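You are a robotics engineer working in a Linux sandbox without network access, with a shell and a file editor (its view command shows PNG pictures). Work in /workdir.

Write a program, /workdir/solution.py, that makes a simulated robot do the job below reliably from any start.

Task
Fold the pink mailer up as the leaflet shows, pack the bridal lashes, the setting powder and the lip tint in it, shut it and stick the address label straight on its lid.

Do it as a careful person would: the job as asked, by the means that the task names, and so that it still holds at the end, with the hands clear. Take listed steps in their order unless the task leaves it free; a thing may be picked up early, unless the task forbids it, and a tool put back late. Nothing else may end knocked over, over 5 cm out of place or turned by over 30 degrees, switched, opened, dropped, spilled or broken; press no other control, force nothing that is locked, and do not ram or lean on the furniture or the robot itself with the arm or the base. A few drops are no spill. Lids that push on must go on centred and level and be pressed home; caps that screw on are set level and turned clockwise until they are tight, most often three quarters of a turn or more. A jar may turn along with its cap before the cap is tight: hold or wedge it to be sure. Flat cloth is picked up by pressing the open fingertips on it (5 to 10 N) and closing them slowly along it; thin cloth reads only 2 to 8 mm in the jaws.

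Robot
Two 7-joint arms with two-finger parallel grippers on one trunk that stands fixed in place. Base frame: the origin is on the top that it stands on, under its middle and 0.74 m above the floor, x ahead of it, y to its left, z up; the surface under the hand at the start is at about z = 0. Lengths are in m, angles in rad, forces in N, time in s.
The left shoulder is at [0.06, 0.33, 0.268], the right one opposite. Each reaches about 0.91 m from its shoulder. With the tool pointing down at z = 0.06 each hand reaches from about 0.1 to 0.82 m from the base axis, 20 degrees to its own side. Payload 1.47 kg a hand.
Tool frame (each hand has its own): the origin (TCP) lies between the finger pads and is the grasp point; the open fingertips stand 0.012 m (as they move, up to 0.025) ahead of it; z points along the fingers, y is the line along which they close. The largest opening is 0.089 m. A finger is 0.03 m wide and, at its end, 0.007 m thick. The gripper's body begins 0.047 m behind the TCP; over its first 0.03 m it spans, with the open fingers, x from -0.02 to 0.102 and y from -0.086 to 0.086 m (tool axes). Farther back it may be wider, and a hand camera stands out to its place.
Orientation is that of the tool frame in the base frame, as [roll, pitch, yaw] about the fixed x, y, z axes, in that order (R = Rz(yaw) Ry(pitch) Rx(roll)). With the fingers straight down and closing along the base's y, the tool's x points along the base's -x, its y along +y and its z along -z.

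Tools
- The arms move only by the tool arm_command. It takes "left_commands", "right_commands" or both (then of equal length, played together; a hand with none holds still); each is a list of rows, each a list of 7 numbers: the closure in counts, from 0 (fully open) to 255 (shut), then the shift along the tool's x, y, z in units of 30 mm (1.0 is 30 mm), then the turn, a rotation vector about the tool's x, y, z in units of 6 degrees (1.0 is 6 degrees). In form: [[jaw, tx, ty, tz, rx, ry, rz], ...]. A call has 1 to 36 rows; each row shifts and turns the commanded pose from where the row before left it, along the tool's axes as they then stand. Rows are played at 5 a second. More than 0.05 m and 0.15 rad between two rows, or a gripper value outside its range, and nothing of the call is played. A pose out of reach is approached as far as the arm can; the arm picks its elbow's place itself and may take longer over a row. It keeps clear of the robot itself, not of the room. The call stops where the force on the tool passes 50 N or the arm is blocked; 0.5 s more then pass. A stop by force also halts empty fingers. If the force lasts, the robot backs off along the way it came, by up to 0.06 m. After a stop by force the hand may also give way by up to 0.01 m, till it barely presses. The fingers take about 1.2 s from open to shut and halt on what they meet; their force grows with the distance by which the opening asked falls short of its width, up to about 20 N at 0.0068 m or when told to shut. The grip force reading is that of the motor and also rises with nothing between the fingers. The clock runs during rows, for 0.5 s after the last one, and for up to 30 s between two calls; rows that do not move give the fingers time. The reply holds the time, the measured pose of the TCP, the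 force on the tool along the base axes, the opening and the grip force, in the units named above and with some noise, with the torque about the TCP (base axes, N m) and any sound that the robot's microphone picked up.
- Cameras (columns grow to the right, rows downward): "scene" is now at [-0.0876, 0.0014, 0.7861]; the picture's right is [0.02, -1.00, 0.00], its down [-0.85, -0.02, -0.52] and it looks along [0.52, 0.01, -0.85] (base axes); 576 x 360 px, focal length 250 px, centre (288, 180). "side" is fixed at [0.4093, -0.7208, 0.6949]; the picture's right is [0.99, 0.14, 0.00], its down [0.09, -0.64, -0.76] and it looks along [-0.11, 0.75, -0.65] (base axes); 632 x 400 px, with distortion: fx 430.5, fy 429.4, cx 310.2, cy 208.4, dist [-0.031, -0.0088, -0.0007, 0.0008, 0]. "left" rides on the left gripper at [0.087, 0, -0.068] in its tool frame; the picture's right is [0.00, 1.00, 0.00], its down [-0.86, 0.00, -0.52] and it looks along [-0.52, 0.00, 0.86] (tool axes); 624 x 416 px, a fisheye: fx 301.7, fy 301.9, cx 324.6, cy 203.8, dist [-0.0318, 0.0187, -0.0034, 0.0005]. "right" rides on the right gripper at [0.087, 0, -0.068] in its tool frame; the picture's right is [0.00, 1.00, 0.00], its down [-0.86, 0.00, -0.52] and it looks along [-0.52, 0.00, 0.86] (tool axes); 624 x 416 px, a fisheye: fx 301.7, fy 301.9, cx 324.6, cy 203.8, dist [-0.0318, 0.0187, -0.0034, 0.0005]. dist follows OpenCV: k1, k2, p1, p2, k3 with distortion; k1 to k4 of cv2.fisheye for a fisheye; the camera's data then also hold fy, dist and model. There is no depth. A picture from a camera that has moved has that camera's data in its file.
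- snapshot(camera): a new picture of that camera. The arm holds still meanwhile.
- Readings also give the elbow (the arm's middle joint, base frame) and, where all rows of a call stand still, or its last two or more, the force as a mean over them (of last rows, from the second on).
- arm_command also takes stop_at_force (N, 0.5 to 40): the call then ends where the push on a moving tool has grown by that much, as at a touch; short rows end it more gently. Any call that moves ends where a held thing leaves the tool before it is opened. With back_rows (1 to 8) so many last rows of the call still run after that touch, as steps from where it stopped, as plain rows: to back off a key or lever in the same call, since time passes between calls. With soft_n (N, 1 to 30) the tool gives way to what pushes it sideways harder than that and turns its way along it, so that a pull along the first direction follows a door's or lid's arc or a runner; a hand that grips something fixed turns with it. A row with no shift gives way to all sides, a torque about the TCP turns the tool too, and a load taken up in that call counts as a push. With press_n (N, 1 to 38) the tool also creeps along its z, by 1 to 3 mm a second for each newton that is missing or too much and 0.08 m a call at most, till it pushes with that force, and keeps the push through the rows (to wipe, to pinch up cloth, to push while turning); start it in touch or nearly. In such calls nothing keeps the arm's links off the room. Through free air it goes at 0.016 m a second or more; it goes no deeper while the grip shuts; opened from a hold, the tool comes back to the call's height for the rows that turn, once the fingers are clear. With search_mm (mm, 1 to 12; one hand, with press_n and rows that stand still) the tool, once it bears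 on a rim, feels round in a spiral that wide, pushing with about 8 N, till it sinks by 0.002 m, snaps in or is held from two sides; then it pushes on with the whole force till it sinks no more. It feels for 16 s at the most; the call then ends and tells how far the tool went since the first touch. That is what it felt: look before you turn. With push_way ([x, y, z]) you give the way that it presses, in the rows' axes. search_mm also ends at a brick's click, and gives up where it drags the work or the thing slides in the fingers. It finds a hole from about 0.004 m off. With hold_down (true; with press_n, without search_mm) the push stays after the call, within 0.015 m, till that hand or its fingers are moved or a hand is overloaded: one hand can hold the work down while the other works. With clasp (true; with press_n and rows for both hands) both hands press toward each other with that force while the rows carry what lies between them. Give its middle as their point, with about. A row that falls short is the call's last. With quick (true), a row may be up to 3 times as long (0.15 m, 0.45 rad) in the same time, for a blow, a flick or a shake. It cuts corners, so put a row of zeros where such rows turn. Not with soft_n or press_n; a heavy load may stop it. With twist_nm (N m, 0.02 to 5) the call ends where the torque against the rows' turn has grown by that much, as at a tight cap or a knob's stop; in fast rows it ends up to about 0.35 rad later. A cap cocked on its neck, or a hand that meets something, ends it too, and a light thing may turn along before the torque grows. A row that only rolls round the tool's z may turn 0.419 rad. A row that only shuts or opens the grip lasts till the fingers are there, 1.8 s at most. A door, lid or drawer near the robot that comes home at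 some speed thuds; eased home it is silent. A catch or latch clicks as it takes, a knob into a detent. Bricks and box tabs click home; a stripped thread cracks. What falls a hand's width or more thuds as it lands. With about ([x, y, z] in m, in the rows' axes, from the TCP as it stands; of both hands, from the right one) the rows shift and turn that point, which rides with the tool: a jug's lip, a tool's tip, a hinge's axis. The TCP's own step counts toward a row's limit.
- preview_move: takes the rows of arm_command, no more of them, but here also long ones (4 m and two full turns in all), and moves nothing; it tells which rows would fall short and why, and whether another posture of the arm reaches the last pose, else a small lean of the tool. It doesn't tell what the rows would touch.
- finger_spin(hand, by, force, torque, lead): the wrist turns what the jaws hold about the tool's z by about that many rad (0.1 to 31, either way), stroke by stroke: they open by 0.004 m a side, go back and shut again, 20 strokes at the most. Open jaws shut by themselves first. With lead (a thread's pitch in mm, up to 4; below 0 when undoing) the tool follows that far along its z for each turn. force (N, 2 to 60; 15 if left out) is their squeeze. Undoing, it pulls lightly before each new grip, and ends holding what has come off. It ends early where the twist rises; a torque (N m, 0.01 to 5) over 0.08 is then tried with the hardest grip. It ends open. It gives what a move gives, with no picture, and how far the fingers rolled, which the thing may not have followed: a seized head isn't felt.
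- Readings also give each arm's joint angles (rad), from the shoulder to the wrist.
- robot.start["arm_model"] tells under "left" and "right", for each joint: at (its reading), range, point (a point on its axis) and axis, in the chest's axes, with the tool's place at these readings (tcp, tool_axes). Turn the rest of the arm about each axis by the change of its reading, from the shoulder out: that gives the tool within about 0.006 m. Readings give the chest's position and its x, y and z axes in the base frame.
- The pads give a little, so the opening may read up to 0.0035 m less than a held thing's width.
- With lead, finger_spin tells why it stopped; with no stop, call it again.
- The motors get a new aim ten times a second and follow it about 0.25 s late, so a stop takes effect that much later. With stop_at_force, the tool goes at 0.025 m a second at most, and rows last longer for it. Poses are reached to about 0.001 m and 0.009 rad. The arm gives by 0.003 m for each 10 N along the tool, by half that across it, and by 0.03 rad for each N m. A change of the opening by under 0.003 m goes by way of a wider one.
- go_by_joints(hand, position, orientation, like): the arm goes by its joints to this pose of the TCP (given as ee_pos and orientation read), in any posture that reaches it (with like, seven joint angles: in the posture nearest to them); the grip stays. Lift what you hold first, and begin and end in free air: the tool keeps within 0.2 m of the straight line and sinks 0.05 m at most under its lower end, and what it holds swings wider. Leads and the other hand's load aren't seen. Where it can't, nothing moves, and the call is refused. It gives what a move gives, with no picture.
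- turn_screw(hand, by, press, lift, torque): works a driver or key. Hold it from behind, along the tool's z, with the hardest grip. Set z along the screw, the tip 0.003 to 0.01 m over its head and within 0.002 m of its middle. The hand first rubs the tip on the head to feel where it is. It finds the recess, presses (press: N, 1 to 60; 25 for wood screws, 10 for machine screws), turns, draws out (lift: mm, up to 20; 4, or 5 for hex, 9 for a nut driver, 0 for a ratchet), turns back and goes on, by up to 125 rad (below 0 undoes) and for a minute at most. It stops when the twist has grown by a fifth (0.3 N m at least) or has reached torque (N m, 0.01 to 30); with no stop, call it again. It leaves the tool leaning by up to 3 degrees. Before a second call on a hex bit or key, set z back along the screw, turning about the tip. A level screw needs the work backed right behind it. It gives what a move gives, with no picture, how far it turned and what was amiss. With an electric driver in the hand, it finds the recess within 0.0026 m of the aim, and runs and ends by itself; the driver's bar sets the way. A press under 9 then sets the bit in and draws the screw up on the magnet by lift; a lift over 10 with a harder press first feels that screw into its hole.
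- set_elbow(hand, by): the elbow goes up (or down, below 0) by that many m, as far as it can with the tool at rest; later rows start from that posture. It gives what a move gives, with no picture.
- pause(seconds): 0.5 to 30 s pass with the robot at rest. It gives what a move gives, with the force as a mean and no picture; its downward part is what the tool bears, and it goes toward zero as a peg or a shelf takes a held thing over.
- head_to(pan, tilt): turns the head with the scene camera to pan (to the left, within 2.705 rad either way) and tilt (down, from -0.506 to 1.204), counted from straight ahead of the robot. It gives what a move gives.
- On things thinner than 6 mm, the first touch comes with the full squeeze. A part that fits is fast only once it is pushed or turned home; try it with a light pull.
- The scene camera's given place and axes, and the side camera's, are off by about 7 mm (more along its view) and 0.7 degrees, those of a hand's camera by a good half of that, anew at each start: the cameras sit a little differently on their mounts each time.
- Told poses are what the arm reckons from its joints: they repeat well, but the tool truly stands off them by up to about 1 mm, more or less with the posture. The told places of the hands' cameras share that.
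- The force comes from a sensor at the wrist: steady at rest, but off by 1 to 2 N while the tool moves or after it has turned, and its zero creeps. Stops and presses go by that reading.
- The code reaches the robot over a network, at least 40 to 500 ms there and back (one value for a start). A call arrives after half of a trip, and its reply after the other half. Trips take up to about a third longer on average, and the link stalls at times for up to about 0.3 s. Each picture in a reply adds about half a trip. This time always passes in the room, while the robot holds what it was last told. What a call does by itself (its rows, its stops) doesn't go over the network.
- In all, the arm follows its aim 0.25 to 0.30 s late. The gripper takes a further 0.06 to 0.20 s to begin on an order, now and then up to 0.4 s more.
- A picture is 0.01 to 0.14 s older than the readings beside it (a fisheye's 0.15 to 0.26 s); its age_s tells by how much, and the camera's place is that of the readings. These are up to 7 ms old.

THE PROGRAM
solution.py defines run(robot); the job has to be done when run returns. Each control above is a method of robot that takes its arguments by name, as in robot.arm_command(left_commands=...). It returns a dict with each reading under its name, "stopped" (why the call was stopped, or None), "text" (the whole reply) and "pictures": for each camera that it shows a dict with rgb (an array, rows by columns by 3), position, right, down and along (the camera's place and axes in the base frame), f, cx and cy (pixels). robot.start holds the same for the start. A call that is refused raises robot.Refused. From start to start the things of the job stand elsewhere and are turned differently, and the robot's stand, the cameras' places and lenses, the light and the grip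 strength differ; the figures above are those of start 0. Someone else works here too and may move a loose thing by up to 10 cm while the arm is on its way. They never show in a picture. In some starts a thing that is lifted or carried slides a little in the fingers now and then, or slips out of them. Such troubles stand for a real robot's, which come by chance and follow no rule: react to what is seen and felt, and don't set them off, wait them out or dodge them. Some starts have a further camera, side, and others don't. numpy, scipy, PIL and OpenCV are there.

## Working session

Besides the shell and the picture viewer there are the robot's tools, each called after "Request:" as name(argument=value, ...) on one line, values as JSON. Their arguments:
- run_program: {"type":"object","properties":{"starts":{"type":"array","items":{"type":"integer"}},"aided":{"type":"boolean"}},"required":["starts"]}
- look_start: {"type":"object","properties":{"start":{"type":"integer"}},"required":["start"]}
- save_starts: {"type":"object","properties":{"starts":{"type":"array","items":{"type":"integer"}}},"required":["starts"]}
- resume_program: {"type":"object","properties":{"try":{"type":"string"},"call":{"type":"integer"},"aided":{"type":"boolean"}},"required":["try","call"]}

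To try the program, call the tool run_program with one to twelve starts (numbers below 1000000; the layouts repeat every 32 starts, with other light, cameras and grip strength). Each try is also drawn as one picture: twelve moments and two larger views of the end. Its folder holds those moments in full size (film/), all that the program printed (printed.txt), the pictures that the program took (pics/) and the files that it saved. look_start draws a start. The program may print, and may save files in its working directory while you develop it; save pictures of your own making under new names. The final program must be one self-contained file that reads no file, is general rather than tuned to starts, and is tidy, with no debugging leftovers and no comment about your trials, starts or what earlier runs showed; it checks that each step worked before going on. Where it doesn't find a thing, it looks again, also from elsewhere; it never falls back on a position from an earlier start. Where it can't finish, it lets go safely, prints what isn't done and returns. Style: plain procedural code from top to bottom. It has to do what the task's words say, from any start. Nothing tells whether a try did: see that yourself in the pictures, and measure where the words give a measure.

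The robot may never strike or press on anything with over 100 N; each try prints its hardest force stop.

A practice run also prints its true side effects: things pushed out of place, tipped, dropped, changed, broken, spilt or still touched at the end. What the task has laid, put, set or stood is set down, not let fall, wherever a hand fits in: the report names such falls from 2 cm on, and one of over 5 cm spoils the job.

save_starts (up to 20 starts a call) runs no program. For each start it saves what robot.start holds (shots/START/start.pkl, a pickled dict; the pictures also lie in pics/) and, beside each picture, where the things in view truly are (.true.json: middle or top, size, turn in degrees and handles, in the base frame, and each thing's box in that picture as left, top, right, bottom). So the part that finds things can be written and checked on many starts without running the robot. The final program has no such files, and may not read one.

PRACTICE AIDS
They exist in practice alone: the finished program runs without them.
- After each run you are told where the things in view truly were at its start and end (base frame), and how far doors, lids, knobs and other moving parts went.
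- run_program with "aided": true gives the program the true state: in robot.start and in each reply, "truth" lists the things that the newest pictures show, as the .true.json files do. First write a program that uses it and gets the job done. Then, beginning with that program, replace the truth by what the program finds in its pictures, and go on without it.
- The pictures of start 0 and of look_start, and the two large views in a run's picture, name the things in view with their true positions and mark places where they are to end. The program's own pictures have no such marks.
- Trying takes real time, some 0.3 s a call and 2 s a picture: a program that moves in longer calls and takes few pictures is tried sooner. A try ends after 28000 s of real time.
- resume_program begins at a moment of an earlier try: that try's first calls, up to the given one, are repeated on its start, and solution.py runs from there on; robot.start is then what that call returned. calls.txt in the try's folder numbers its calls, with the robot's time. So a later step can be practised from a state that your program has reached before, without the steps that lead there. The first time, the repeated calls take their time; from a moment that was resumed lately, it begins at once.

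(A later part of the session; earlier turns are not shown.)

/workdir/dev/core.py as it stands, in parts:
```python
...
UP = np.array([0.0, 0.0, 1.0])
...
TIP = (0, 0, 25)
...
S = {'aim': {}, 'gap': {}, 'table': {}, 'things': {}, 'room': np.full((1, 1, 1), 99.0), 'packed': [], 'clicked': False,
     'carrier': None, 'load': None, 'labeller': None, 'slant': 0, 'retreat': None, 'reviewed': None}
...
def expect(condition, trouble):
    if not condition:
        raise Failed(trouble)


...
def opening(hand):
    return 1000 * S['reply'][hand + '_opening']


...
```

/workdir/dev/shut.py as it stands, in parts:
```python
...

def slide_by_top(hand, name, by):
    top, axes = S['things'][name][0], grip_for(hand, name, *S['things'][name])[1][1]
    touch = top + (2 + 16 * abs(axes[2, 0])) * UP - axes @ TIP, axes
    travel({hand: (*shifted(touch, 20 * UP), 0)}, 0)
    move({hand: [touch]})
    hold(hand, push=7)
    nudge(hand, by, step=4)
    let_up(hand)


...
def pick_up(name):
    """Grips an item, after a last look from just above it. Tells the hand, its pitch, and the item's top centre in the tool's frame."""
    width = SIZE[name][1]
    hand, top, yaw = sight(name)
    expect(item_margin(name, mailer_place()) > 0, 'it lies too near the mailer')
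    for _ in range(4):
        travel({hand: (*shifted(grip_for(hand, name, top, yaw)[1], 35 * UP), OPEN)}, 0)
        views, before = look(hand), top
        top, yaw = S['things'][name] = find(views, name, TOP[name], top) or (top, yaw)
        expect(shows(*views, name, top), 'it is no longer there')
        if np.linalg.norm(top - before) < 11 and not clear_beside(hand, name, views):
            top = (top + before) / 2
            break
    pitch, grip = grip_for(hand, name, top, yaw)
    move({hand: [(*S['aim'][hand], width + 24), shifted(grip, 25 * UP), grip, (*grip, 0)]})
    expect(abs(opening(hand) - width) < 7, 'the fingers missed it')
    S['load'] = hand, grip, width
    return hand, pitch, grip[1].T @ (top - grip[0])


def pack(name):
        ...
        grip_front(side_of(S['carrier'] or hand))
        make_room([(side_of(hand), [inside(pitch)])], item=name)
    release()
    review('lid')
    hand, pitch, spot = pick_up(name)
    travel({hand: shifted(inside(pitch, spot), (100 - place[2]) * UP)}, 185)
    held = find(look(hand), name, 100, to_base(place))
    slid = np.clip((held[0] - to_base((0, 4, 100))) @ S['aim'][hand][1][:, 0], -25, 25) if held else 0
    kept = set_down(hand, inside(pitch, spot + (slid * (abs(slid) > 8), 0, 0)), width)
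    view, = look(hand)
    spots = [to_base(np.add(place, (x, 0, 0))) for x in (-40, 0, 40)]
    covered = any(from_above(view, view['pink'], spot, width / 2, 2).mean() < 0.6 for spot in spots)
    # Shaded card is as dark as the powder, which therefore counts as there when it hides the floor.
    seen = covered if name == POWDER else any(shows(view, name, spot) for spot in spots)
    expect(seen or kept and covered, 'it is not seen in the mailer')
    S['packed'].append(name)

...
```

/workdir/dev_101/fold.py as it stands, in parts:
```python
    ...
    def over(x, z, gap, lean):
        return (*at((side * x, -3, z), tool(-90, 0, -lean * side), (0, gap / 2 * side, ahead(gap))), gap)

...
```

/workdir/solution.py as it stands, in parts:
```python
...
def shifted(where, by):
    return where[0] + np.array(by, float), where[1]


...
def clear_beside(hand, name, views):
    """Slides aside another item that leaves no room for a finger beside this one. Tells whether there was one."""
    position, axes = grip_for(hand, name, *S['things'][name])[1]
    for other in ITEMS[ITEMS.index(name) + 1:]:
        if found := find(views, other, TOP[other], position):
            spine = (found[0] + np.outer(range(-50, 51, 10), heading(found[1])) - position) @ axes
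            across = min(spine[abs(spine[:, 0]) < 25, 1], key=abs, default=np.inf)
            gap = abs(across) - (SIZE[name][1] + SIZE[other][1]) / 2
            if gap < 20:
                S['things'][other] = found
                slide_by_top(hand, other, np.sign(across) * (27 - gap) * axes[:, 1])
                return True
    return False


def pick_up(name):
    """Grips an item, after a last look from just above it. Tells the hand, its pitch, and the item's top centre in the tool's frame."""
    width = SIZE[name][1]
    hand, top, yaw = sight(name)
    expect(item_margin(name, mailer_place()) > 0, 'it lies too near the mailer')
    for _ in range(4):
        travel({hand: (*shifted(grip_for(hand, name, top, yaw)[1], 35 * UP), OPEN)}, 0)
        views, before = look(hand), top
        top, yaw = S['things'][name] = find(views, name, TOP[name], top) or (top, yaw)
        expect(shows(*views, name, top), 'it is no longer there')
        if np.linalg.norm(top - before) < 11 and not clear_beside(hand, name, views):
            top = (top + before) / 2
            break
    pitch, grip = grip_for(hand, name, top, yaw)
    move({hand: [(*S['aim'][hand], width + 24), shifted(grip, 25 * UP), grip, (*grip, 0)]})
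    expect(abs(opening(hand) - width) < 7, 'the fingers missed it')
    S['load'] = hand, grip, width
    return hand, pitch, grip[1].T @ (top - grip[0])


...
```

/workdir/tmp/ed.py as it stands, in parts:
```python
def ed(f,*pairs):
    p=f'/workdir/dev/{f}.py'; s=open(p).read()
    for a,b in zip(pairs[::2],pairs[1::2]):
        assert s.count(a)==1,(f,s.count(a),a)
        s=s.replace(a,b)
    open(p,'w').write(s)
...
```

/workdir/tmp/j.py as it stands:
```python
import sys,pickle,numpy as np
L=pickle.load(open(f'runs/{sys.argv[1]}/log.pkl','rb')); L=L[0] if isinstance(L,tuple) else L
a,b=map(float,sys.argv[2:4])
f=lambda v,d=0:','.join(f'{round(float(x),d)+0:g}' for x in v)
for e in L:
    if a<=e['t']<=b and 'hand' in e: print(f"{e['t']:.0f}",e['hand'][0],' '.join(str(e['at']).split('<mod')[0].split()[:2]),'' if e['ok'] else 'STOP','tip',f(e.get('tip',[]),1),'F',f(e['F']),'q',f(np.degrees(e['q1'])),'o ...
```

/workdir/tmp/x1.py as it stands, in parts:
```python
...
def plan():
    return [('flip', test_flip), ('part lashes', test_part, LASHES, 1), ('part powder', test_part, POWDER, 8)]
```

```bash
cd /workdir && for s in 136 3; do sed -n '/# flip/,$p' runs/112_start$s/log.txt | cut -c1-210; done
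```

```text
# flip t25.2
flip -46,-46,20,147,15,78,50 > -82,-20,49,125,-164,-70,-136
back -20,-44,0,148,1,75,65
flip 25,-25,17,135,8,69,122 > -2,8,52,106,174,-69,-44
back 40,-25,4,136,2,68,128
# part lashes t51.9
  elbow t56 left -54,-65,-37,161,-33,80,33 -> -85,-53,-11,163,-10,69,10 []
  find bridal ('31,498,87', '1.4,3.8,-0.6,0')
[('brida', '30,494,13,-92,0'), ('setti', '186,488,13,-92,0'), ('lip t', '108,491,14,-92,0'), ('order', '110,491,6,-92,0')]
  travel:294 t59 L(-343,-25,47)F(-1,0,-1)o0.0 R(278,142,236)F(-1,-2,0)o88.8  d=0,-0.3,0.4
  slide_by_top:1209 t60 L(-344,-25,28)F(-2,1,0)o0.0 R(278,142,235)F(-1,-2,0)o88.8  d=0,-0.3,0.4
  hold:323 t61 L(-344,-24,25)F(-2,0,-1)o0.0 R(278,142,235)F(-1,-2,0)o88.8  d=0,-0.3,0.4
  hold:323 t62 L(-344,-25,24)F(0,1,3)o0.0 R(278,142,235)F(-1,-2,0)o88.8  d=0,-0.3,0.4
  hold:323 t64 L(-344,-25,24)F(1,0,6)o0.0 R(278,142,235)F(-1,-2,0)o88.8  d=0,-0.3,0.4
  slide_by_top:1211 t67 L(-337,13,24)F(-2,-3,7)o0.0 R(278,142,235)F(-1,-2,0)o88.8  d=0,-0.3,0.4
  let_up:330 t68 L(-337,13,44)F(-1,0,-1)o0.0 R(278,142,236)F(-1,-2,0)o88.8  d=0,-0.3,0.4
  find bridal ('69,497,88', '0.7,4,0.1,0')
[('brida', '68,493,13,-92,0'), ('setti', '187,489,13,-92,0'), ('lip t', '109,492,14,-92,0'), ('order', '111,491,6,-92,0')]
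  find bridal ('70,497,88', '2,4,-0.2,0')
  find bridal ('70,499,88', '2.2,6.4,0,0')
  find lip ti ('109,492,88', '0.1,-0.1,-0.2,0')
  travel:294 t78 L(-323,50,49)F(-1,0,-1)o22.8 R(278,142,235)F(0,-2,0)o88.8  d=0,-0.3,0.4
  slide_by_top:1209 t78 L(-323,50,29)F(-1,0,-1)o0.0 R(278,142,235)F(-1,-2,0)o88.8  d=0,-0.3,0.4
  hold:323 t80 L(-323,51,27)F(-1,0,-1)o0.0 R(278,142,235)F(-1,-2,0)o88.8  d=0,-0.3,0.4
  hold:323 t81 L(-324,51,26)F(0,0,3)o0.0 R(278,142,235)F(-1,-2,0)o88.8  d=0,-0.3,0.4
  slide_by_top:1211 t83 L(-318,74,26)F(-1,-1,2)o0.0 R(278,142,235)F(-1,-2,0)o88.8  d=0,-0.3,0.4
  let_up:330 t84 L(-318,74,46)F(-1,0,-1)o0.0 R(278,142,236)F(-1,-2,0)o88.8  d=0,-0.3,0.4
  find bridal ('70,500,88', '2,6.1,-0.3,0')
  find lip ti ('133,497,88', '0.9,6.5,0.2,0')
picked 48.800000000000004 [('brida', '70,493,13,-93,0'), ('setti', '187,489,13,-92,0'), ('lip t', '132,491,14,-92,0'), ('order', '111,491,6,-92,0')]
# part powder t92.4
  find settin None
  find settin ('187,494,88', '-0.2,5.3,-0.3,0')
[('brida', '70,493,13,-93,0'), ('setti', '187,489,13,-92,0'), ('lip t', '132,491,14,-92,0'), ('order', '111,491,6,-92,0')]
  travel:294 t101 L(-311,127,45)F(-1,0,-1)o0.0 R(278,142,235)F(-1,-2,0)o88.8  d=0,-0.3,0.4
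  slide_by_top:1209 t102 L(-311,126,24)F(-1,0,-1)o0.0 R(278,142,235)F(-1,-2,0)o88.8  d=0,-0.3,0.4
  hold:323 t103 L(-311,127,22)F(-1,0,0)o0.0 R(278,142,235)F(-1,-2,0)o88.8  d=0,-0.3,0.4
  hold:323 t104 L(-311,128,22)F(0,-1,5)o0.0 R(278,142,235)F(-1,-2,1)o88.8  d=0,-0.3,0.4
  slide_by_top:1211 t106 L(-314,123,22)F(-1,2,3)o0.0 R(278,142,235)F(-1,-2,1)o88.8  d=0,-0.3,0.4
  let_up:330 t106 L(-314,123,42)F(-1,0,-1)o0.0 R(278,142,236)F(-1,-2,0)o88.8  d=0,-0.3,0.4
  find settin ('181,495,87', '0.4,4.7,-1,0')
[('brida', '70,493,13,-93,0'), ('setti', '181,490,13,-92,0'), ('lip t', '132,491,14,-92,0'), ('order', '111,492,6,-92,0')]
  find settin ('181,495,88', '0,4.6,-0.4,0')
  find settin ('183,500,88', '1.7,9.9,-0.3,0')
  find bridal ('79,498,87', '9.1,4.5,-0.2,0')
  find lip ti ('136,496,88', '3.8,4.7,0,0')
  travel:294 t117 L(-322,78,48)F(-1,0,0)o9.6 R(278,142,235)F(-1,-2,0)o88.8  d=0,-0.3,0.4
  slide_by_top:1209 t118 L(-322,77,28)F(-1,0,-1)o0.0 R(278,142,235)F(-1,-2,1)o88.8  d=0,-0.3,0.4
  hold:323 t119 L(-322,77,26)F(-1,0,-1)o0.0 R(278,142,235)F(-1,-2,1)o88.8  d=0,-0.3,0.4
  hold:323 t120 L(-323,77,25)F(-1,0,3)o0.0 R(278,142,235)F(-1,-2,1)o88.8  d=0,-0.3,0.4
  slide_by_top:1211 t122 L(-327,58,25)F(-1,1,3)o0.0 R(278,142,235)F(-1,-2,1)o88.8  d=0,-0.3,0.4
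  let_up:330 t123 L(-327,58,45)F(-1,0,-1)o0.0 R(278,142,236)F(-1,-2,1)o88.8  d=0,-0.3,0.4
  find settin ('184,500,88', '2.5,10.5,0.3,0')
  find bridal ('76,498,87', '6.1,5.4,-0.2,0')
  find lip ti None
picked 55.9 [('brida', '70,493,13,-93,0'), ('setti', '182,490,13,-92,0'), ('lip t', '112,493,14,-95,0'), ('order', '111,492,6,-92,0')]
# clear the hands t130.8
# flip t27.5
flip 1,-46,5,149,4,77,88 > 31,-15,-19,126,175,-68,-81
back 6,-46,1,149,1,77,91
flip -2,-44,23,145,16,76,96 > -32,-14,49,121,-168,-68,-82
back 25,-40,2,146,1,73,112
# part lashes t53.4
  find bridal ('376,-288,90', '1.8,0.6,0,0')
[('brida', '374,-289,13,90,0'), ('setti', '218,-288,13,90,0'), ('lip t', '296,-288,14,90,0'), ('order', '294,-288,6,90,0')]
  travel:294 t63 L(249,56,235)F(1,2,1)o88.7 R(-276,-215,43)F(0,1,0)o0.0  d=-0.8,-0.1,-0.1
  slide_by_top:1209 t64 L(249,56,235)F(1,2,1)o88.7 R(-276,-214,23)F(0,0,1)o0.0  d=-0.8,-0.1,-0.1
  hold:323 t66 L(249,56,235)F(1,2,1)o88.7 R(-276,-215,21)F(0,1,0)o0.0  d=-0.8,-0.1,-0.1
  hold:323 t67 L(249,56,235)F(0,2,1)o88.7 R(-276,-215,20)F(-2,2,6)o0.0  d=-0.8,-0.1,-0.1
  slide_by_top:1211 t70 L(249,56,235)F(0,2,1)o88.7 R(-289,-178,21)F(0,-2,5)o0.0  d=-0.8,-0.1,-0.1
  let_up:330 t70 L(249,56,235)F(0,2,1)o88.7 R(-289,-177,40)F(0,0,0)o0.0  d=-0.8,-0.1,-0.1
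  find bridal ('345,-288,90', '2.6,0.4,0,0')
[('brida', '342,-288,13,90,0'), ('setti', '217,-288,13,90,0'), ('lip t', '295,-288,14,90,0'), ('order', '293,-288,6,90,0')]
  find bridal ('344,-287,90', '1.7,0.7,0,0')
  find bridal ('342,-284,90', '-0.3,3.7,0,0')
  find lip ti ('296,-285,90', '0.9,2.7,0,0')
  travel:294 t84 L(248,56,235)F(0,2,1)o88.7 R(-302,-139,45)F(-1,1,0)o19.5  d=-0.8,-0.1,-0.1
  slide_by_top:1209 t85 L(249,56,235)F(0,2,1)o88.7 R(-302,-139,26)F(0,0,0)o0.0  d=-0.8,-0.1,-0.1
  hold:323 t86 L(249,56,235)F(0,2,1)o88.7 R(-302,-139,24)F(-1,1,0)o0.0  d=-0.8,-0.1,-0.1
  hold:323 t88 L(249,56,235)F(0,2,1)o88.7 R(-301,-139,23)F(-1,1,4)o0.0  d=-0.8,-0.1,-0.1
  slide_by_top:1211 t90 L(249,56,235)F(0,2,1)o88.7 R(-307,-124,23)F(-2,-1,4)o0.0  d=-0.8,-0.1,-0.1
  let_up:330 t91 L(249,56,235)F(0,2,1)o88.7 R(-307,-123,43)F(-1,0,0)o0.0  d=-0.8,-0.1,-0.1
  find bridal ('342,-284,90', '-0.1,4.3,0,0')
  find lip ti None
picked 48.7 [('brida', '341,-287,13,90,0'), ('setti', '217,-288,13,90,0'), ('lip t', '292,-288,16,89,90'), ('order', '293,-288,6,90,0')]
# part powder t98.0
  find settin ('222,-287,180', '5.3,1.4,0,0')
[('brida', '341,-287,13,90,0'), ('setti', '217,-288,13,90,0'), ('lip t', '287,-288,16,90,90'), ('order', '293,-288,6,90,0')]
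  travel:294 t104 L(249,56,235)F(0,2,1)o88.7 R(-329,-69,47)F(0,0,0)o0.0  d=-0.8,-0.1,-0.1
  slide_by_top:1209 t105 L(249,56,235)F(1,2,1)o88.7 R(-329,-71,28)F(0,1,0)o0.0  d=-0.8,-0.1,-0.1
  hold:323 t106 L(249,56,235)F(1,2,1)o88.7 R(-329,-71,25)F(-1,1,0)o0.0  d=-0.8,-0.1,-0.1
  hold:323 t108 L(249,56,235)F(1,2,1)o88.7 R(-329,-71,24)F(-1,2,4)o0.0  d=-0.8,-0.1,-0.1
  slide_by_top:1211 t110 L(249,56,235)F(0,2,1)o88.7 R(-320,-91,24)F(0,2,7)o0.0  d=-0.8,-0.1,-0.1
  let_up:330 t111 L(249,56,235)F(1,2,1)o88.7 R(-321,-91,44)F(-1,1,0)o0.0  d=-0.8,-0.1,-0.1
  find settin ('245,-287,180', '5.8,-0.1,0,0')
[('brida', '342,-287,13,90,0'), ('setti', '239,-287,13,90,0'), ('lip t', '287,-288,16,90,90'), ('order', '293,-288,6,90,0')]
  find settin ('245,-287,180', '5.7,0.1,0,0')
  find settin ('244,-287,180', '4.6,-0.1,0,0')
  find bridal ('336,-286,90', '-6.3,0.9,0,0')
  find lip ti ('287,-288,94', '-0.4,0.2,4,90')
picked 56.099999999999994 [('brida', '342,-287,13,90,0'), ('setti', '239,-287,13,90,0'), ('lip t', '287,-288,16,90,90'), ('order', '293,-288,6,90,0')]
# clear the hands t124.4
  elbow t131 right -21,-60,34,148,29,88,87 -> 9,-49,15,149,12,79,107 []
```

```bash
cd /workdir && cat > tmp/e.py <<'E'
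exec(open('tmp/ed.py').read())
ed('shut', '''def slide_by_top(hand, name, by):
''', '''def slide_by_top(hand, name, by):
    """Drags an item with the fingertips on its trailing edge, where they don't roll it over."""
''', "    touch = top + (2 + 16 * abs(axes[2, 0])) * UP - axes @ TIP, axes", "    touch = top - 7 * by / np.linalg.norm(by) + (2 + 16 * abs(axes[2, 0])) * UP - axes @ TIP, axes",
'''    expect(abs(opening(hand) - width) < 7, 'the fingers missed it')
    S['load'] = hand, grip, width
''', '''    expect(abs(opening(hand) - width) < 8, 'the fingers missed it')
    S['load'] = hand, grip, opening(hand) + 1
''', "(slid * (abs(slid) > 8), 0, 0)), width)", "(slid * (abs(slid) > 8), 0, 0)), S['load'][2])")
E
python3 tmp/e.py; sed -i "s/return \[('flip', test_flip), /return [/" tmp/x1.py; python3 dev/mk.py extra=tmp/x1.py
```

```text
(no output)
```

Request:
run_program(starts=[3], aided=true)

```text
start 3: the program ran to its end; ended at 104 s after 73 calls; force stops 0; side effects: none; picture: runs/113_start3/film.png
truly, at the start (base frame, m): pink mailer middle [0.274, 0.045, 0.002], turned 69.0 degrees; bridal lashes middle [0.374, -0.289, 0.013], turned 90.0 degrees; pink mailer inside top [0.27, 0.047, 0.003], turned 69.0 degrees; setting powder middle [0.218, -0.288, 0.013], turned 90.0 degrees; lip tint middle [0.296, -0.288, 0.014], turned 90.0 degrees; address label middle [0.303, 0.414, 0.076], turned 90.0 degrees; pink mailer right front ear middle [0.393, 0.12, 0.002], turned to -0.0 degrees (shut 90.0, open 0.0); pink mailer front wall middle [0.354, 0.015, 0.002], turned to 0.0 degrees (shut 90.0, open 0.0); pink mailer right outer wall middle [0.32, 0.165, 0.002], turned to -0.0 degrees (shut 90.0, open 0.0); pink mailer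 right wall top middle [0.333, 0.2, 0.002], turned to -0.0 degrees (shut 90.0, open 0.0); pink mailer right inner wall middle [0.347, 0.235, 0.002], turned to -0.0 degrees (shut 90.0, open 0.0); pink mailer left front ear middle [0.312, -0.09, 0.002], turned to -0.0 degrees (shut 90.0, open 0.0); pink mailer right back ear middle [0.235, 0.181, 0.002], turned to 0.0 degrees (shut 90.0, open 0.0); pink mailer back wall middle [0.193, 0.076, 0.002], turned to -0.0 degrees (shut 90.0, open 0.0); order tray middle [0.294, -0.288, 0.006], turned 90.0 degrees; pink mailer left outer wall middle [0.228, -0.074, 0.002], turned to -0.0 degrees (shut 90.0, open 0.0)
truly, at the end (base frame, m): pink mailer middle [0.274, 0.045, 0.002], turned 69.0 degrees; bridal lashes middle [0.341, -0.287, 0.013], turned 90.0 degrees; pink mailer inside top [0.27, 0.047, 0.003], turned 69.0 degrees; setting powder middle [0.238, -0.287, 0.013], turned 90.0 degrees; lip tint middle [0.286, -0.288, 0.016], turned 90.0 degrees; address label middle [0.303, 0.414, 0.076], turned 90.0 degrees; label feeder middle [0.242, 0.414, 0.038], turned 90.0 degrees; pink mailer right inner wall middle [0.347, 0.235, 0.002], turned to -0.0 degrees (shut 90.0, open 0.0); order tray middle [0.293, -0.288, 0.006], turned 90.0 degrees; pink mailer left inner wall middle [0.201, -0.144, 0.002], turned to -0.0 degrees (shut 90.0, open 0.0); pink mailer right wall top middle [0.333, 0.2, 0.002], turned to -0.0 degrees (shut 90.0, open 0.0); pink mailer left wall top middle [0.214, -0.109, 0.002], turned to -0.0 degrees (shut 90.0, open 0.0); pink mailer left front ear middle [0.312, -0.09, 0.002], turned to -0.0 degrees (shut 90.0, open 0.0); pink mailer right outer wall middle [0.32, 0.165, 0.002], turned to -0.0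 degrees (shut 90.0, open 0.0); pink mailer left outer wall middle [0.228, -0.074, 0.002], turned to -0.0 degrees (shut 90.0, open 0.0); pink mailer right back ear middle [0.235, 0.181, 0.002], turned to 0.0 degrees (shut 90.0, open 0.0)
truly, parts that move: pink mailer right front ear turns from 90 (shut) to 0 (open) degrees: -0 at the start, -0 to -0 on the way, -0 at the end; pink mailer front wall turns from 90 (shut) to 0 (open) degrees: 0 at the start, 0 to 0 on the way, 0 at the end; pink mailer right outer wall turns from 90 (shut) to 0 (open) degrees: -0 at the start, -0 to -0 on the way, -0 at the end; pink mailer right wall top turns from 90 (shut) to 0 (open) degrees: -0 at the start, -0 to -0 on the way, -0 at the end; pink mailer right inner wall turns from 90 (shut) to 0 (open) degrees: -0 at the start, -0 to -0 on the way, -0 at the end; pink mailer left front ear turns from 90 (shut) to 0 (open) degrees: -0 at the start, -0 to -0 on the way, -0 at the end; pink mailer right back ear turns from 90 (shut) to 0 (open) degrees: 0 at the start, 0 to 0 on the way, 0 at the end; pink mailer back wall turns from 90 (shut) to 0 (open) degrees: -0 at the start, -0 to -0 on the way, -0 at the end
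The mailer is folded, packed, shut and labelled.
```

```bash
cd /workdir && sed -n '/# part/,$p' runs/113_start3/log.txt | cut -c1-170
```

```text
# part lashes t27.4
  find bridal ('375,-288,90', '1.5,0.8,0,0')
[('brida', '374,-289,13,90,0'), ('setti', '218,-288,13,90,0'), ('lip t', '296,-288,14,90,0'), ('order', '294,-288,6,90,0')]
  find bridal ('345,-287,89', '2.7,0,-0.9,0')
[('brida', '342,-287,13,90,0'), ('setti', '217,-288,13,90,0'), ('lip t', '295,-288,14,90,0'), ('order', '293,-288,6,90,0')]
  find bridal ('343,-286,90', '1.4,0.7,0,0')
  find bridal ('342,-284,90', '-0.2,3.5,0,0')
  find lip ti ('296,-286,90', '0.8,2.3,0,0')
  find bridal ('342,-283,90', '0.2,3.7,0,0')
  find lip ti None
picked 48.7 [('brida', '341,-287,13,90,0'), ('setti', '217,-288,13,90,0'), ('lip t', '292,-288,16,86,90'), ('order', '293,-288,6,90,0')]
# part powder t72.2
  find settin ('223,-287,180', '5.6,1.3,0,0')
[('brida', '341,-287,13,90,0'), ('setti', '217,-288,13,90,0'), ('lip t', '286,-288,16,90,90'), ('order', '293,-288,6,90,0')]
  find settin ('244,-287,180', '6,0.6,0,0')
[('brida', '341,-287,13,90,0'), ('setti', '238,-288,13,90,0'), ('lip t', '286,-288,16,90,90'), ('order', '293,-288,6,90,0')]
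  find settin ('244,-288,180', '5.8,0.3,0,0')
  find settin ('243,-287,180', '5.2,0.5,0,0')
  find bridal ('335,-287,90', '-5.6,0.4,0,0')
  find lip ti ('287,-287,92', '0.7,0.8,2.4,90')
picked 56.099999999999994 [('brida', '341,-287,13,90,0'), ('setti', '238,-287,13,90,0'), ('lip t', '286,-288,16,90,90'), ('order', '293,-288,6,90,0')]
# clear the hands t97.8
  elbow t104 right -7,-54,27,148,21,83,96 -> 23,-47,5,150,4,78,116 []
```

```bash
cd /workdir && python3 tmp/p.py 4 0.7 113_start3:46-80:right; python3 tmp/j.py 113_start3 48 73 | cut -c1-120
```

```text
5 (582, 1748, 3)
49 r travel:294 sight:1170  tip -276,-214.2,165.7 F 0,0,0 q 19,-28,-10,149,-6,58,5 o88.7
52 r travel:294 sight:1170  tip -285.3,-185.2,164.2 F -1,0,0 q 18,-35,-9,154,-6,60,5 o88.7
56 r travel:294 pick_up:1237  tip -285.7,-182.1,39.6 F -1,0,0 q 36,-19,-31,165,-18,33,-69 o88.7
59 r travel:294 slide_by_top:1209  tip -298.8,-146.1,45.5 F -1,0,0 q 31,-30,-27,172,-22,37,-64 o0.0
60 r slide_by_top:1210 clear_beside:1226  tip -299.6,-144.6,25.2 F -1,0,1 q 32,-24,-29,172,-22,31,-66 o0.0
61 r hold:323 slide_by_top:1211  tip -299.7,-144.5,23.2 F 0,0,0 q 32,-24,-29,173,-22,31,-66 o0.0
62 r hold:323 slide_by_top:1211  tip -299.4,-145.1,22.6 F -2,-1,6 q 32,-23,-29,173,-22,30,-65 o0.0
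64 r slide_by_top:1212 clear_beside:1226  tip -304.6,-129.9,22.5 F 1,0,4 q 30,-28,-27,176,-23,32,-64 o0.0
65 r let_up:330 slide_by_top:1213  tip -305,-129.2,42.9 F 0,0,0 q 30,-34,-26,175,-23,39,-64 o0.0
66 r travel:294 pick_up:1237  tip -283.4,-181.5,39.7 F -1,0,0 q 36,-19,-30,165,-17,32,-69 o69.1
71 r pick_up:1245 test_part:1670  tip -283.5,-180.6,6 F 0,0,1 q 38,-10,-32,166,-14,23,-71 o48.7
72 r test_part:1673  tip -282.9,-179.9,65.7 F 0,0,0 q 34,-25,-28,164,-18,40,-67 o60.1
```

View /workdir/tmp/o.png

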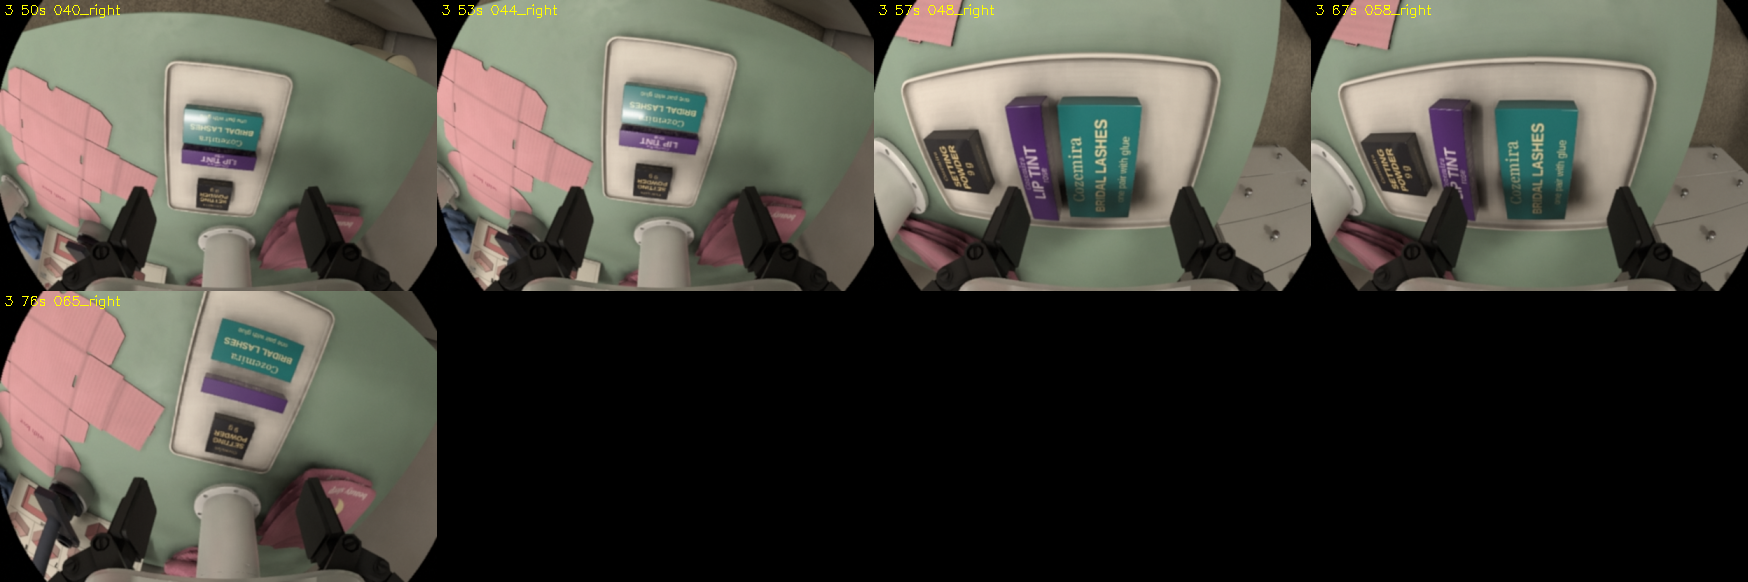

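```bash
cd /workdir && cat > tmp/e.py <<'E'
exec(open('tmp/ed.py').read())
ed('shut', "if gap < 20:", "if gap < 25:", "(27 - gap)", "(36 - gap)", "width + 24), shifted(grip, 25 * UP)", "width + 20), shifted(grip, 25 * UP)")
E
python3 tmp/e.py; cat tmp/dd.sh; python3 dev/mk.py; tmp/dd.sh 3 8 2>&1 | tail -8 | cut -c1-200; python3 dev/mk.py final; python3 -m pyflakes solution.py 2>&1 | head; grep -n "truth\|open(\|pickle\|log(" solution.py; wc solution.py; rm -rf dev_114; cp -r dev dev_114
```

```text
#!/bin/bash
# dd.sh LAYOUTS: dry runs, two at a time
cd /workdir; export OMP_NUM_THREADS=1 OPENBLAS_NUM_THREADS=1
printf '%s\n' "$@" | xargs -P2 -I{} sh -c 'python3 dev/dry.py {} > tmp/dry_{}.txt 2>&1'
for l in "$@"; do grep -v "cpu" tmp/dry_$l.txt | cut -c1-${W:-520}; done
    
Trying to pack the setting powder: the fingers missed it.
Trying to pack the setting powder: the fingers missed it.
Trying to pack the setting powder: the fingers missed it.
Trying to pack the setting powder: the fingers missed it.
Not done: pack the setting powder, pack the bridal lashes, pack the lip tint, fold one wing, fold the other wing, bend the tuck flap, shut the lid, make room for the label, take the label, lay the lab
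8 edge inf t506 lift_l[209,55,-64:12] lever_[269,55,-84:12] push_b[239,55,-79:9] fold_e[349,275,-94:12] right_[229,35,-84:12] raise_[349,-85,-79:9] fold_e[389,-155,-94:12] raise_[409,-235,-74:11] pack
     r.roll_s351:j7=197
python3.13: No module named pyflakes
380:    logs = np.log(cv2.GaussianBlur(picture['rgb'].astype(np.float32), (0, 0), 0.7) + 8)
 1548  9410 72671 solution.py
```

```bash
cd /workdir && grep -n "24\|opening" dev/dry.py | cut -c1-220
```

```text
13:    p, R = pose; w = p - 247 * R[:, 2] - fk(hand, np.zeros(7))[2][1]
38:                      h + '_opening': max(s.width, 0.0888 * (1 - s.jaw[h] / 255)), h + '_grasp_force': 0})
54:                if stop_at_force and (new[0] + new[1][:, 2] * 24)[2] < 0: stopped = 'force'
94:    if m['yaw'] > 0: free[:, (500 + (395 if layout in (20, 24) else 435 if layout in (2, 4, 13, 14, 25, 27, 28) else 485)) // 10 + 1:] = 0
```

```bash
cd /workdir && grep -n "width" dev/dry.py | cut -c1-260
```

```text
26:    width = 0.007
38:                      h + '_opening': max(s.width, 0.0888 * (1 - s.jaw[h] / 255)), h + '_grasp_force': 0})
115:        robot.width = 0.007
118:        robot.width = G['SIZE'][name][1] / 1000 if near is not None else 0.007
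```

```bash
cd /workdir && sed -n 112,130p dev/dry.py | cut -c1-220; sed -i "118s/.*/        if sys._getframe(1).f_code.co_name == 'clear_beside': return None\n&/" dev/dry.py; python3 dev/mk.py; W=200 tmp/dd.sh 3 8 2>&1 | tail -8 | cut -c1-200; python3 dev/mk.py final
```

```text
        if S['edge'] < 600: im[int((605 - S['edge']) * .3)] = 128
        cv2.putText(im, f'{layout} ' + rooms[-1], (2, 205), 0, 0.4, (0, 0, 255)); IMS.append(im)
    def locate(*c, **k):
        robot.width = 0.007
        if 'tuck' in c and MM['tuck'] > 50 and MM['back'] > 80: MM['lid'] = -33
    def find(views, name, top, near=None):
        robot.width = G['SIZE'][name][1] / 1000 if near is not None else 0.007
        return None if S['labeller'] else S['things'][name] if near is not None else (G['to_base']((0, 0, top)), 0)
    expect = G['expect']; G['expect'] = lambda c, t: expect(c or 'lid slipped' in t, t)
    plan = G['plan']; surveyed(G, layout)
    G.update(told=told, locate=locate, find=find, look=lambda *c: [{'pink': 0}], from_above=lambda *a: np.zeros(1), survey=lambda: None, label_line=lambda hand, h: G['travel']({hand: G['on_label'](G['LEFTWARD'][hand], 35
             print=lambda *a: None if a[0][:5] in ('label', 'The m') else print(*a))
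    G['run'](robot)
    print(layout, f'edge {S["edge"]:.0f} t{robot.t:.0f}', *rooms, '\n    ', *robot.bad)
    return G
if __name__ == '__main__':
    for layout in sys.argv[1:]: t = time.time(); dry(int(layout)); print('    cpu', round(time.time() - t))
    while len(IMS) % 4: IMS.append(IMS[0] * 0)
    if IMS: cv2.imwrite('/workdir/tmp/o.png', np.vstack([np.hstack(IMS[k:k + 4]) for k in range(0, len(IMS), 4)][-4:]))
3 edge 485 t527 lever_[374,55,89:12] push_b[384,55,94:5] fold_e[384,125,84:12] right_[384,65,99:12] raise_[12] fold_e[414,55,79:12] raise_[12] fold_w[434,65,99:12] fold_w[454,55,79:12] bend_t[12] clos
    
8 edge inf t740 lift_l[209,55,-64:12] lever_[269,55,-84:12] push_b[239,55,-79:9] fold_e[349,275,-94:12] right_[229,35,-84:12] raise_[349,-85,-79:9] fold_e[389,-155,-94:12] raise_[409,-235,-74:11] pack
     r.roll_s351:j7=197 r.bend_t173:jump=84 r.bend_t176:j3=217 r.let_go16:j3=177 r.bend_t178:j3=172 r.park10:j3=172
```

Request:
run_program(starts=[160,161,162,163,164,165,166,167,168,169,170,171])

```text
start 160: the program ran to its end; ended at 807 s after 400 calls; force stops 0; side effects: none; picture: runs/114_start160/film.png
truly, at the start (base frame, m): pink mailer middle [0.304, 0.05, 0.002], turned 94.0 degrees; bridal lashes middle [0.377, -0.289, 0.013], turned 89.0 degrees; pink mailer inside top [0.3, 0.05, 0.003], turned 94.0 degrees; setting powder middle [0.221, -0.285, 0.013], turned 89.0 degrees; lip tint middle [0.299, -0.287, 0.014], turned 89.0 degrees; address label middle [0.313, 0.386, 0.076], turned 79.0 degrees; pink mailer right front ear middle [0.381, 0.168, 0.002], turned to -0.0 degrees (shut 90.0, open 0.0); pink mailer front wall middle [0.39, 0.056, 0.002], turned to 0.0 degrees (shut 90.0, open 0.0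); order tray middle [0.297, -0.287, 0.006], turned 89.0 degrees; pink mailer left inner wall middle [0.317, -0.152, 0.002], turned to -0.0 degrees (shut 90.0, open 0.0); pink mailer right outer wall middle [0.296, 0.178, 0.002], turned to -0.0 degrees (shut 90.0, open 0.0); pink mailer left front ear middle [0.396, -0.057, 0.002], turned to -0.0 degrees (shut 90.0, open 0.0); pink mailer right wall top middle [0.294, 0.215, 0.002], turned to -0.0 degrees (shut 90.0, open 0.0); pink mailer left wall top middle [0.315, -0.116, 0.002], turned to -0.0 degrees (shut 90.0, open 0.0); pink mailer right inner wall middle [0.291, 0.252, 0.002], turned to -0.0 degrees (shut 90.0, open 0.0); pink mailer left outer wall middle [0.313, -0.078, 0.002], turned to -0.0 degrees (shut 90.0, open 0.0)
truly, at the end (base frame, m): pink mailer middle [0.364, 0.05, 0.002], turned 108.0 degrees; bridal lashes middle [0.363, 0.048, 0.029], turned 107.0 degrees; pink mailer inside top [0.36, 0.049, 0.003], turned 108.0 degrees; setting powder middle [0.356, 0.047, 0.012], turned 107.0 degrees; lip tint middle [0.362, 0.048, 0.047], turned 107.0 degrees; address label middle [0.359, 0.054, 0.071], turned 107.0 degrees; pink mailer right wall top middle [0.336, 0.136, 0.07], turned to 92.6 degrees (shut 90.0, open 0.0); pink mailer left wall top middle [0.392, -0.036, 0.071], turned to 89.9 degrees (shut 90.0, open 0.0); label feeder middle [0.253, 0.397, 0.038], turned 79.0 degrees; pink mailer right front ear middle [0.364, 0.145, 0.035], turned to 89.5 degrees (shut 90.0, open 0.0); pink mailer left back ear middle [0.365, -0.044, 0.034], turned to 90.0 degrees (shut 90.0, open 0.0); pink mailer right outer wall middle [0.335, 0.139, 0.036], turned to 89.6 degrees (shut 90.0, open 0.0);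 pink mailer left outer wall middle [0.393, -0.039, 0.036], turned to 89.6 degrees (shut 90.0, open 0.0); order tray middle [0.297, -0.287, 0.006], turned 89.0 degrees; pink mailer right lid wing middle [0.339, 0.124, 0.044], turned to 100.1 degrees (shut 90.0, open 0.0); pink mailer right inner wall middle [0.338, 0.133, 0.037], turned to 86.8 degrees (shut 90.0, open 0.0)
truly, parts that move: pink mailer right front ear turns from 90 (shut) to 0 (open) degrees: -0 at the start, -5.2 to 156.4 on the way, 89.5 at the end; pink mailer front wall turns from 90 (shut) to 0 (open) degrees: 0 at the start, 0 to 137.5 on the way, 89.1 at the end; pink mailer left inner wall turns from 90 (shut) to 0 (open) degrees: -0 at the start, -0 to 102.2 on the way, 89.5 at the end; pink mailer right outer wall turns from 90 (shut) to 0 (open) degrees: -0 at the start, -0 to 90.4 on the way, 89.6 at the end; pink mailer left front ear turns from 90 (shut) to 0 (open) degrees: -0 at the start, -5.2 to 158.6 on the way, 89.9 at the end; pink mailer right wall top turns from 90 (shut) to 0 (open) degrees: -0 at the start, -0 to 94.1 on the way, 92.6 at the end; pink mailer left wall top turns from 90 (shut) to 0 (open) degrees: -0 at the start, -0 to 91.7 on the way, 89.9 at the end; pink mailer right inner wall turns from 90 (shut) to 0 (open) degrees: -0 at the start, -0 to 104.2 on the way, 86.8 at the end
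The mailer is folded, packed, shut and labelled.

start 161: the program ran to its end; ended at 759 s after 406 calls; force stops 0; side effects: none; picture: runs/114_start161/film.png
truly, at the start (base frame, m): pink mailer middle [0.281, -0.053, 0.002], turned 103.0 degrees; bridal lashes middle [0.375, -0.383, 0.013], turned 89.0 degrees; pink mailer inside top [0.277, -0.054, 0.003], turned 103.0 degrees; setting powder middle [0.219, -0.381, 0.013], turned 89.0 degrees; lip tint middle [0.297, -0.382, 0.014], turned 89.0 degrees; address label middle [0.398, 0.292, 0.076], turned 61.0 degrees; pink mailer front wall middle [0.365, -0.034, 0.002], turned to 0.0 degrees (shut 90.0, open 0.0); folded pyjama top middle [0.075, -0.622, 0.031], turned 90.0 degrees; pink mailer left front ear middle [0.388, -0.144, 0.002], turned to -0.0 degrees (shut 90.0, open 0.0); pink mailer right front ear middle [0.339, 0.076, 0.002], turned to -0.0 degrees (shut 90.0, open 0.0); folded pyjama top middle [0.078, -0.616, 0.01], turned 89.0 degrees; pink mailer left outer wall middle [0.309, -0.178, 0.002], turned to -0.0 degrees (shut 90.0, open 0.0); pink mailer right outer wall middle [0.253, 0.072, 0.002], turned to -0.0 degrees (shut 90.0, open 0.0); pink mailer left wall top middle [0.317, -0.215, 0.002], turned to -0.0 degrees (shut 90.0, open 0.0); pink mailer right wall top middle [0.245, 0.109, 0.002], turned to -0.0 degrees (shut 90.0, open 0.0); pink mailer left inner wall middle [0.325, -0.251, 0.002], turned to -0.0 degrees (shut 90.0, open 0.0)
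truly, at the end (base frame, m): pink mailer middle [0.338, -0.049, 0.002], turned 110.0 degrees; bridal lashes middle [0.339, -0.053, 0.029], turned -71.0 degrees; pink mailer inside top [0.334, -0.05, 0.003], turned 110.0 degrees; setting powder middle [0.331, -0.055, 0.012], turned 109.0 degrees; lip tint middle [0.337, -0.051, 0.047], turned -71.0 degrees; address label middle [0.331, -0.044, 0.07], turned 110.0 degrees; pink mailer right wall top middle [0.308, 0.036, 0.07], turned to 92.7 degrees (shut 90.0, open 0.0); pink mailer left wall top middle [0.368, -0.134, 0.071], turned to 90.8 degrees (shut 90.0, open 0.0); label feeder middle [0.345, 0.322, 0.038], turned 61.0 degrees; pink mailer right front ear middle [0.335, 0.046, 0.035], turned to 89.7 degrees (shut 90.0, open 0.0); order tray middle [0.295, -0.382, 0.006], turned 89.0 degrees; pink mailer left back ear middle [0.342, -0.143, 0.034], turned to 90.0 degrees (shut 90.0, open 0.0); pink mailer right outer wall middle [0.307, 0.04, 0.036], turned to 89.6 degrees (shut 90.0, open 0.0); pink mailer left outer wall middle [0.369, -0.137, 0.036], turned to 89.6 degrees (shut 90.0, open 0.0); pink mailer right inner wall middle [0.309, 0.033, 0.037], turned to 86.7 degrees (shut 90.0, open 0.0); pink mailer right lid wing middle [0.311, 0.023, 0.044], turned to 102.4 degrees (shut 90.0, open 0.0)
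truly, parts that move: pink mailer front wall turns from 90 (shut) to 0 (open) degrees: 0 at the start, 0 to 136.3 on the way, 89.1 at the end; pink mailer left front ear turns from 90 (shut) to 0 (open) degrees: -0 at the start, -3.3 to 158.6 on the way, 89.8 at the end; pink mailer right front ear turns from 90 (shut) to 0 (open) degrees: -0 at the start, -3.3 to 160.8 on the way, 89.7 at the end; pink mailer left outer wall turns from 90 (shut) to 0 (open) degrees: -0 at the start, -0 to 90.4 on the way, 89.6 at the end; pink mailer right outer wall turns from 90 (shut) to 0 (open) degrees: -0 at the start, -0 to 90.4 on the way, 89.6 at the end; pink mailer left wall top turns from 90 (shut) to 0 (open) degrees: -0 at the start, -0 to 91.8 on the way, 90.8 at the end; pink mailer right wall top turns from 90 (shut) to 0 (open) degrees: -0 at the start, -0 to 94.2 on the way, 92.7 at the end; pink mailer left inner wall turns from 90 (shut) to 0 (open) degrees: -0 at the start, -0 to 101.9 on the way, 88.6 at the end
The mailer is folded, packed, shut and labelled.

start 162: the program ran to its end; ended at 812 s after 429 calls; force stops 0; side effects: none; picture: runs/114_start162/film.png
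truly, at the start (base frame, m): pink mailer middle [0.22, -0.011, 0.002], turned 83.0 degrees; bridal lashes middle [0.332, -0.477, 0.013], turned 1.0 degrees; pink mailer inside top [0.216, -0.011, 0.003], turned 83.0 degrees; setting powder middle [0.329, -0.321, 0.013], turned 1.0 degrees; lip tint middle [0.331, -0.399, 0.014], turned 1.0 degrees; address label middle [0.285, 0.375, 0.076], turned 126.0 degrees; order tray middle [0.331, -0.397, 0.006], turned 1.0 degrees; pink mailer front wall middle [0.305, -0.021, 0.002], turned to 0.0 degrees (shut 90.0, open 0.0); pink mailer right front ear middle [0.317, 0.091, 0.002], turned to -0.0 degrees (shut 90.0, open 0.0); pink mailer left front ear middle [0.291, -0.133, 0.002], turned to -0.0 degrees (shut 90.0, open 0.0); pink mailer left inner wall middle [0.196, -0.213, 0.002], turned to -0.0 degrees (shut 90.0, open 0.0); pink mailer right outer wall middle [0.235, 0.116, 0.002], turned to -0.0 degrees (shut 90.0, open 0.0); pink mailer left wall top middle [0.201, -0.176, 0.002], turned to -0.0 degrees (shut 90.0, open 0.0); pink mailer right wall top middle [0.24, 0.154, 0.002], turned to -0.0 degrees (shut 90.0, open 0.0); pink mailer right inner wall middle [0.244, 0.19, 0.002], turned to -0.0 degrees (shut 90.0, open 0.0); pink mailer left outer wall middle [0.205, -0.138, 0.002], turned to -0.0 degrees (shut 90.0, open 0.0)
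truly, at the end (base frame, m): pink mailer middle [0.332, -0.047, 0.002], turned 108.0 degrees; bridal lashes middle [0.335, -0.057, 0.029], turned 107.0 degrees; pink mailer inside top [0.328, -0.049, 0.003], turned 108.0 degrees; setting powder middle [0.328, -0.049, 0.012], turned -73.0 degrees; lip tint middle [0.331, -0.051, 0.047], turned 107.0 degrees; address label middle [0.327, -0.042, 0.07], turned 108.0 degrees; pink mailer right wall top middle [0.305, 0.039, 0.07], turned to 91.1 degrees (shut 90.0, open 0.0); pink mailer left wall top middle [0.359, -0.133, 0.07], turned to 91.0 degrees (shut 90.0, open 0.0); pink mailer left back ear middle [0.332, -0.141, 0.034], turned to 90.0 degrees (shut 90.0, open 0.0); order tray middle [0.331, -0.397, 0.006], turned 1.0 degrees; pink mailer right outer wall middle [0.304, 0.042, 0.036], turned to 89.6 degrees (shut 90.0, open 0.0); label feeder middle [0.236, 0.339, 0.038], turned 126.0 degrees; pink mailer left outer wall middle [0.36, -0.136, 0.036], turned to 89.6 degrees (shut 90.0, open 0.0); pink mailer right inner wall middle [0.306, 0.035, 0.037], turned to 88.3 degrees (shut 90.0, open 0.0); pink mailer right lid wing middle [0.307, 0.026, 0.043], turned to 99.5 degrees (shut 90.0, open 0.0); pink mailer left lid wing middle [0.353, -0.122, 0.043], turned to 99.8 degrees (shut 90.0, open 0.0)
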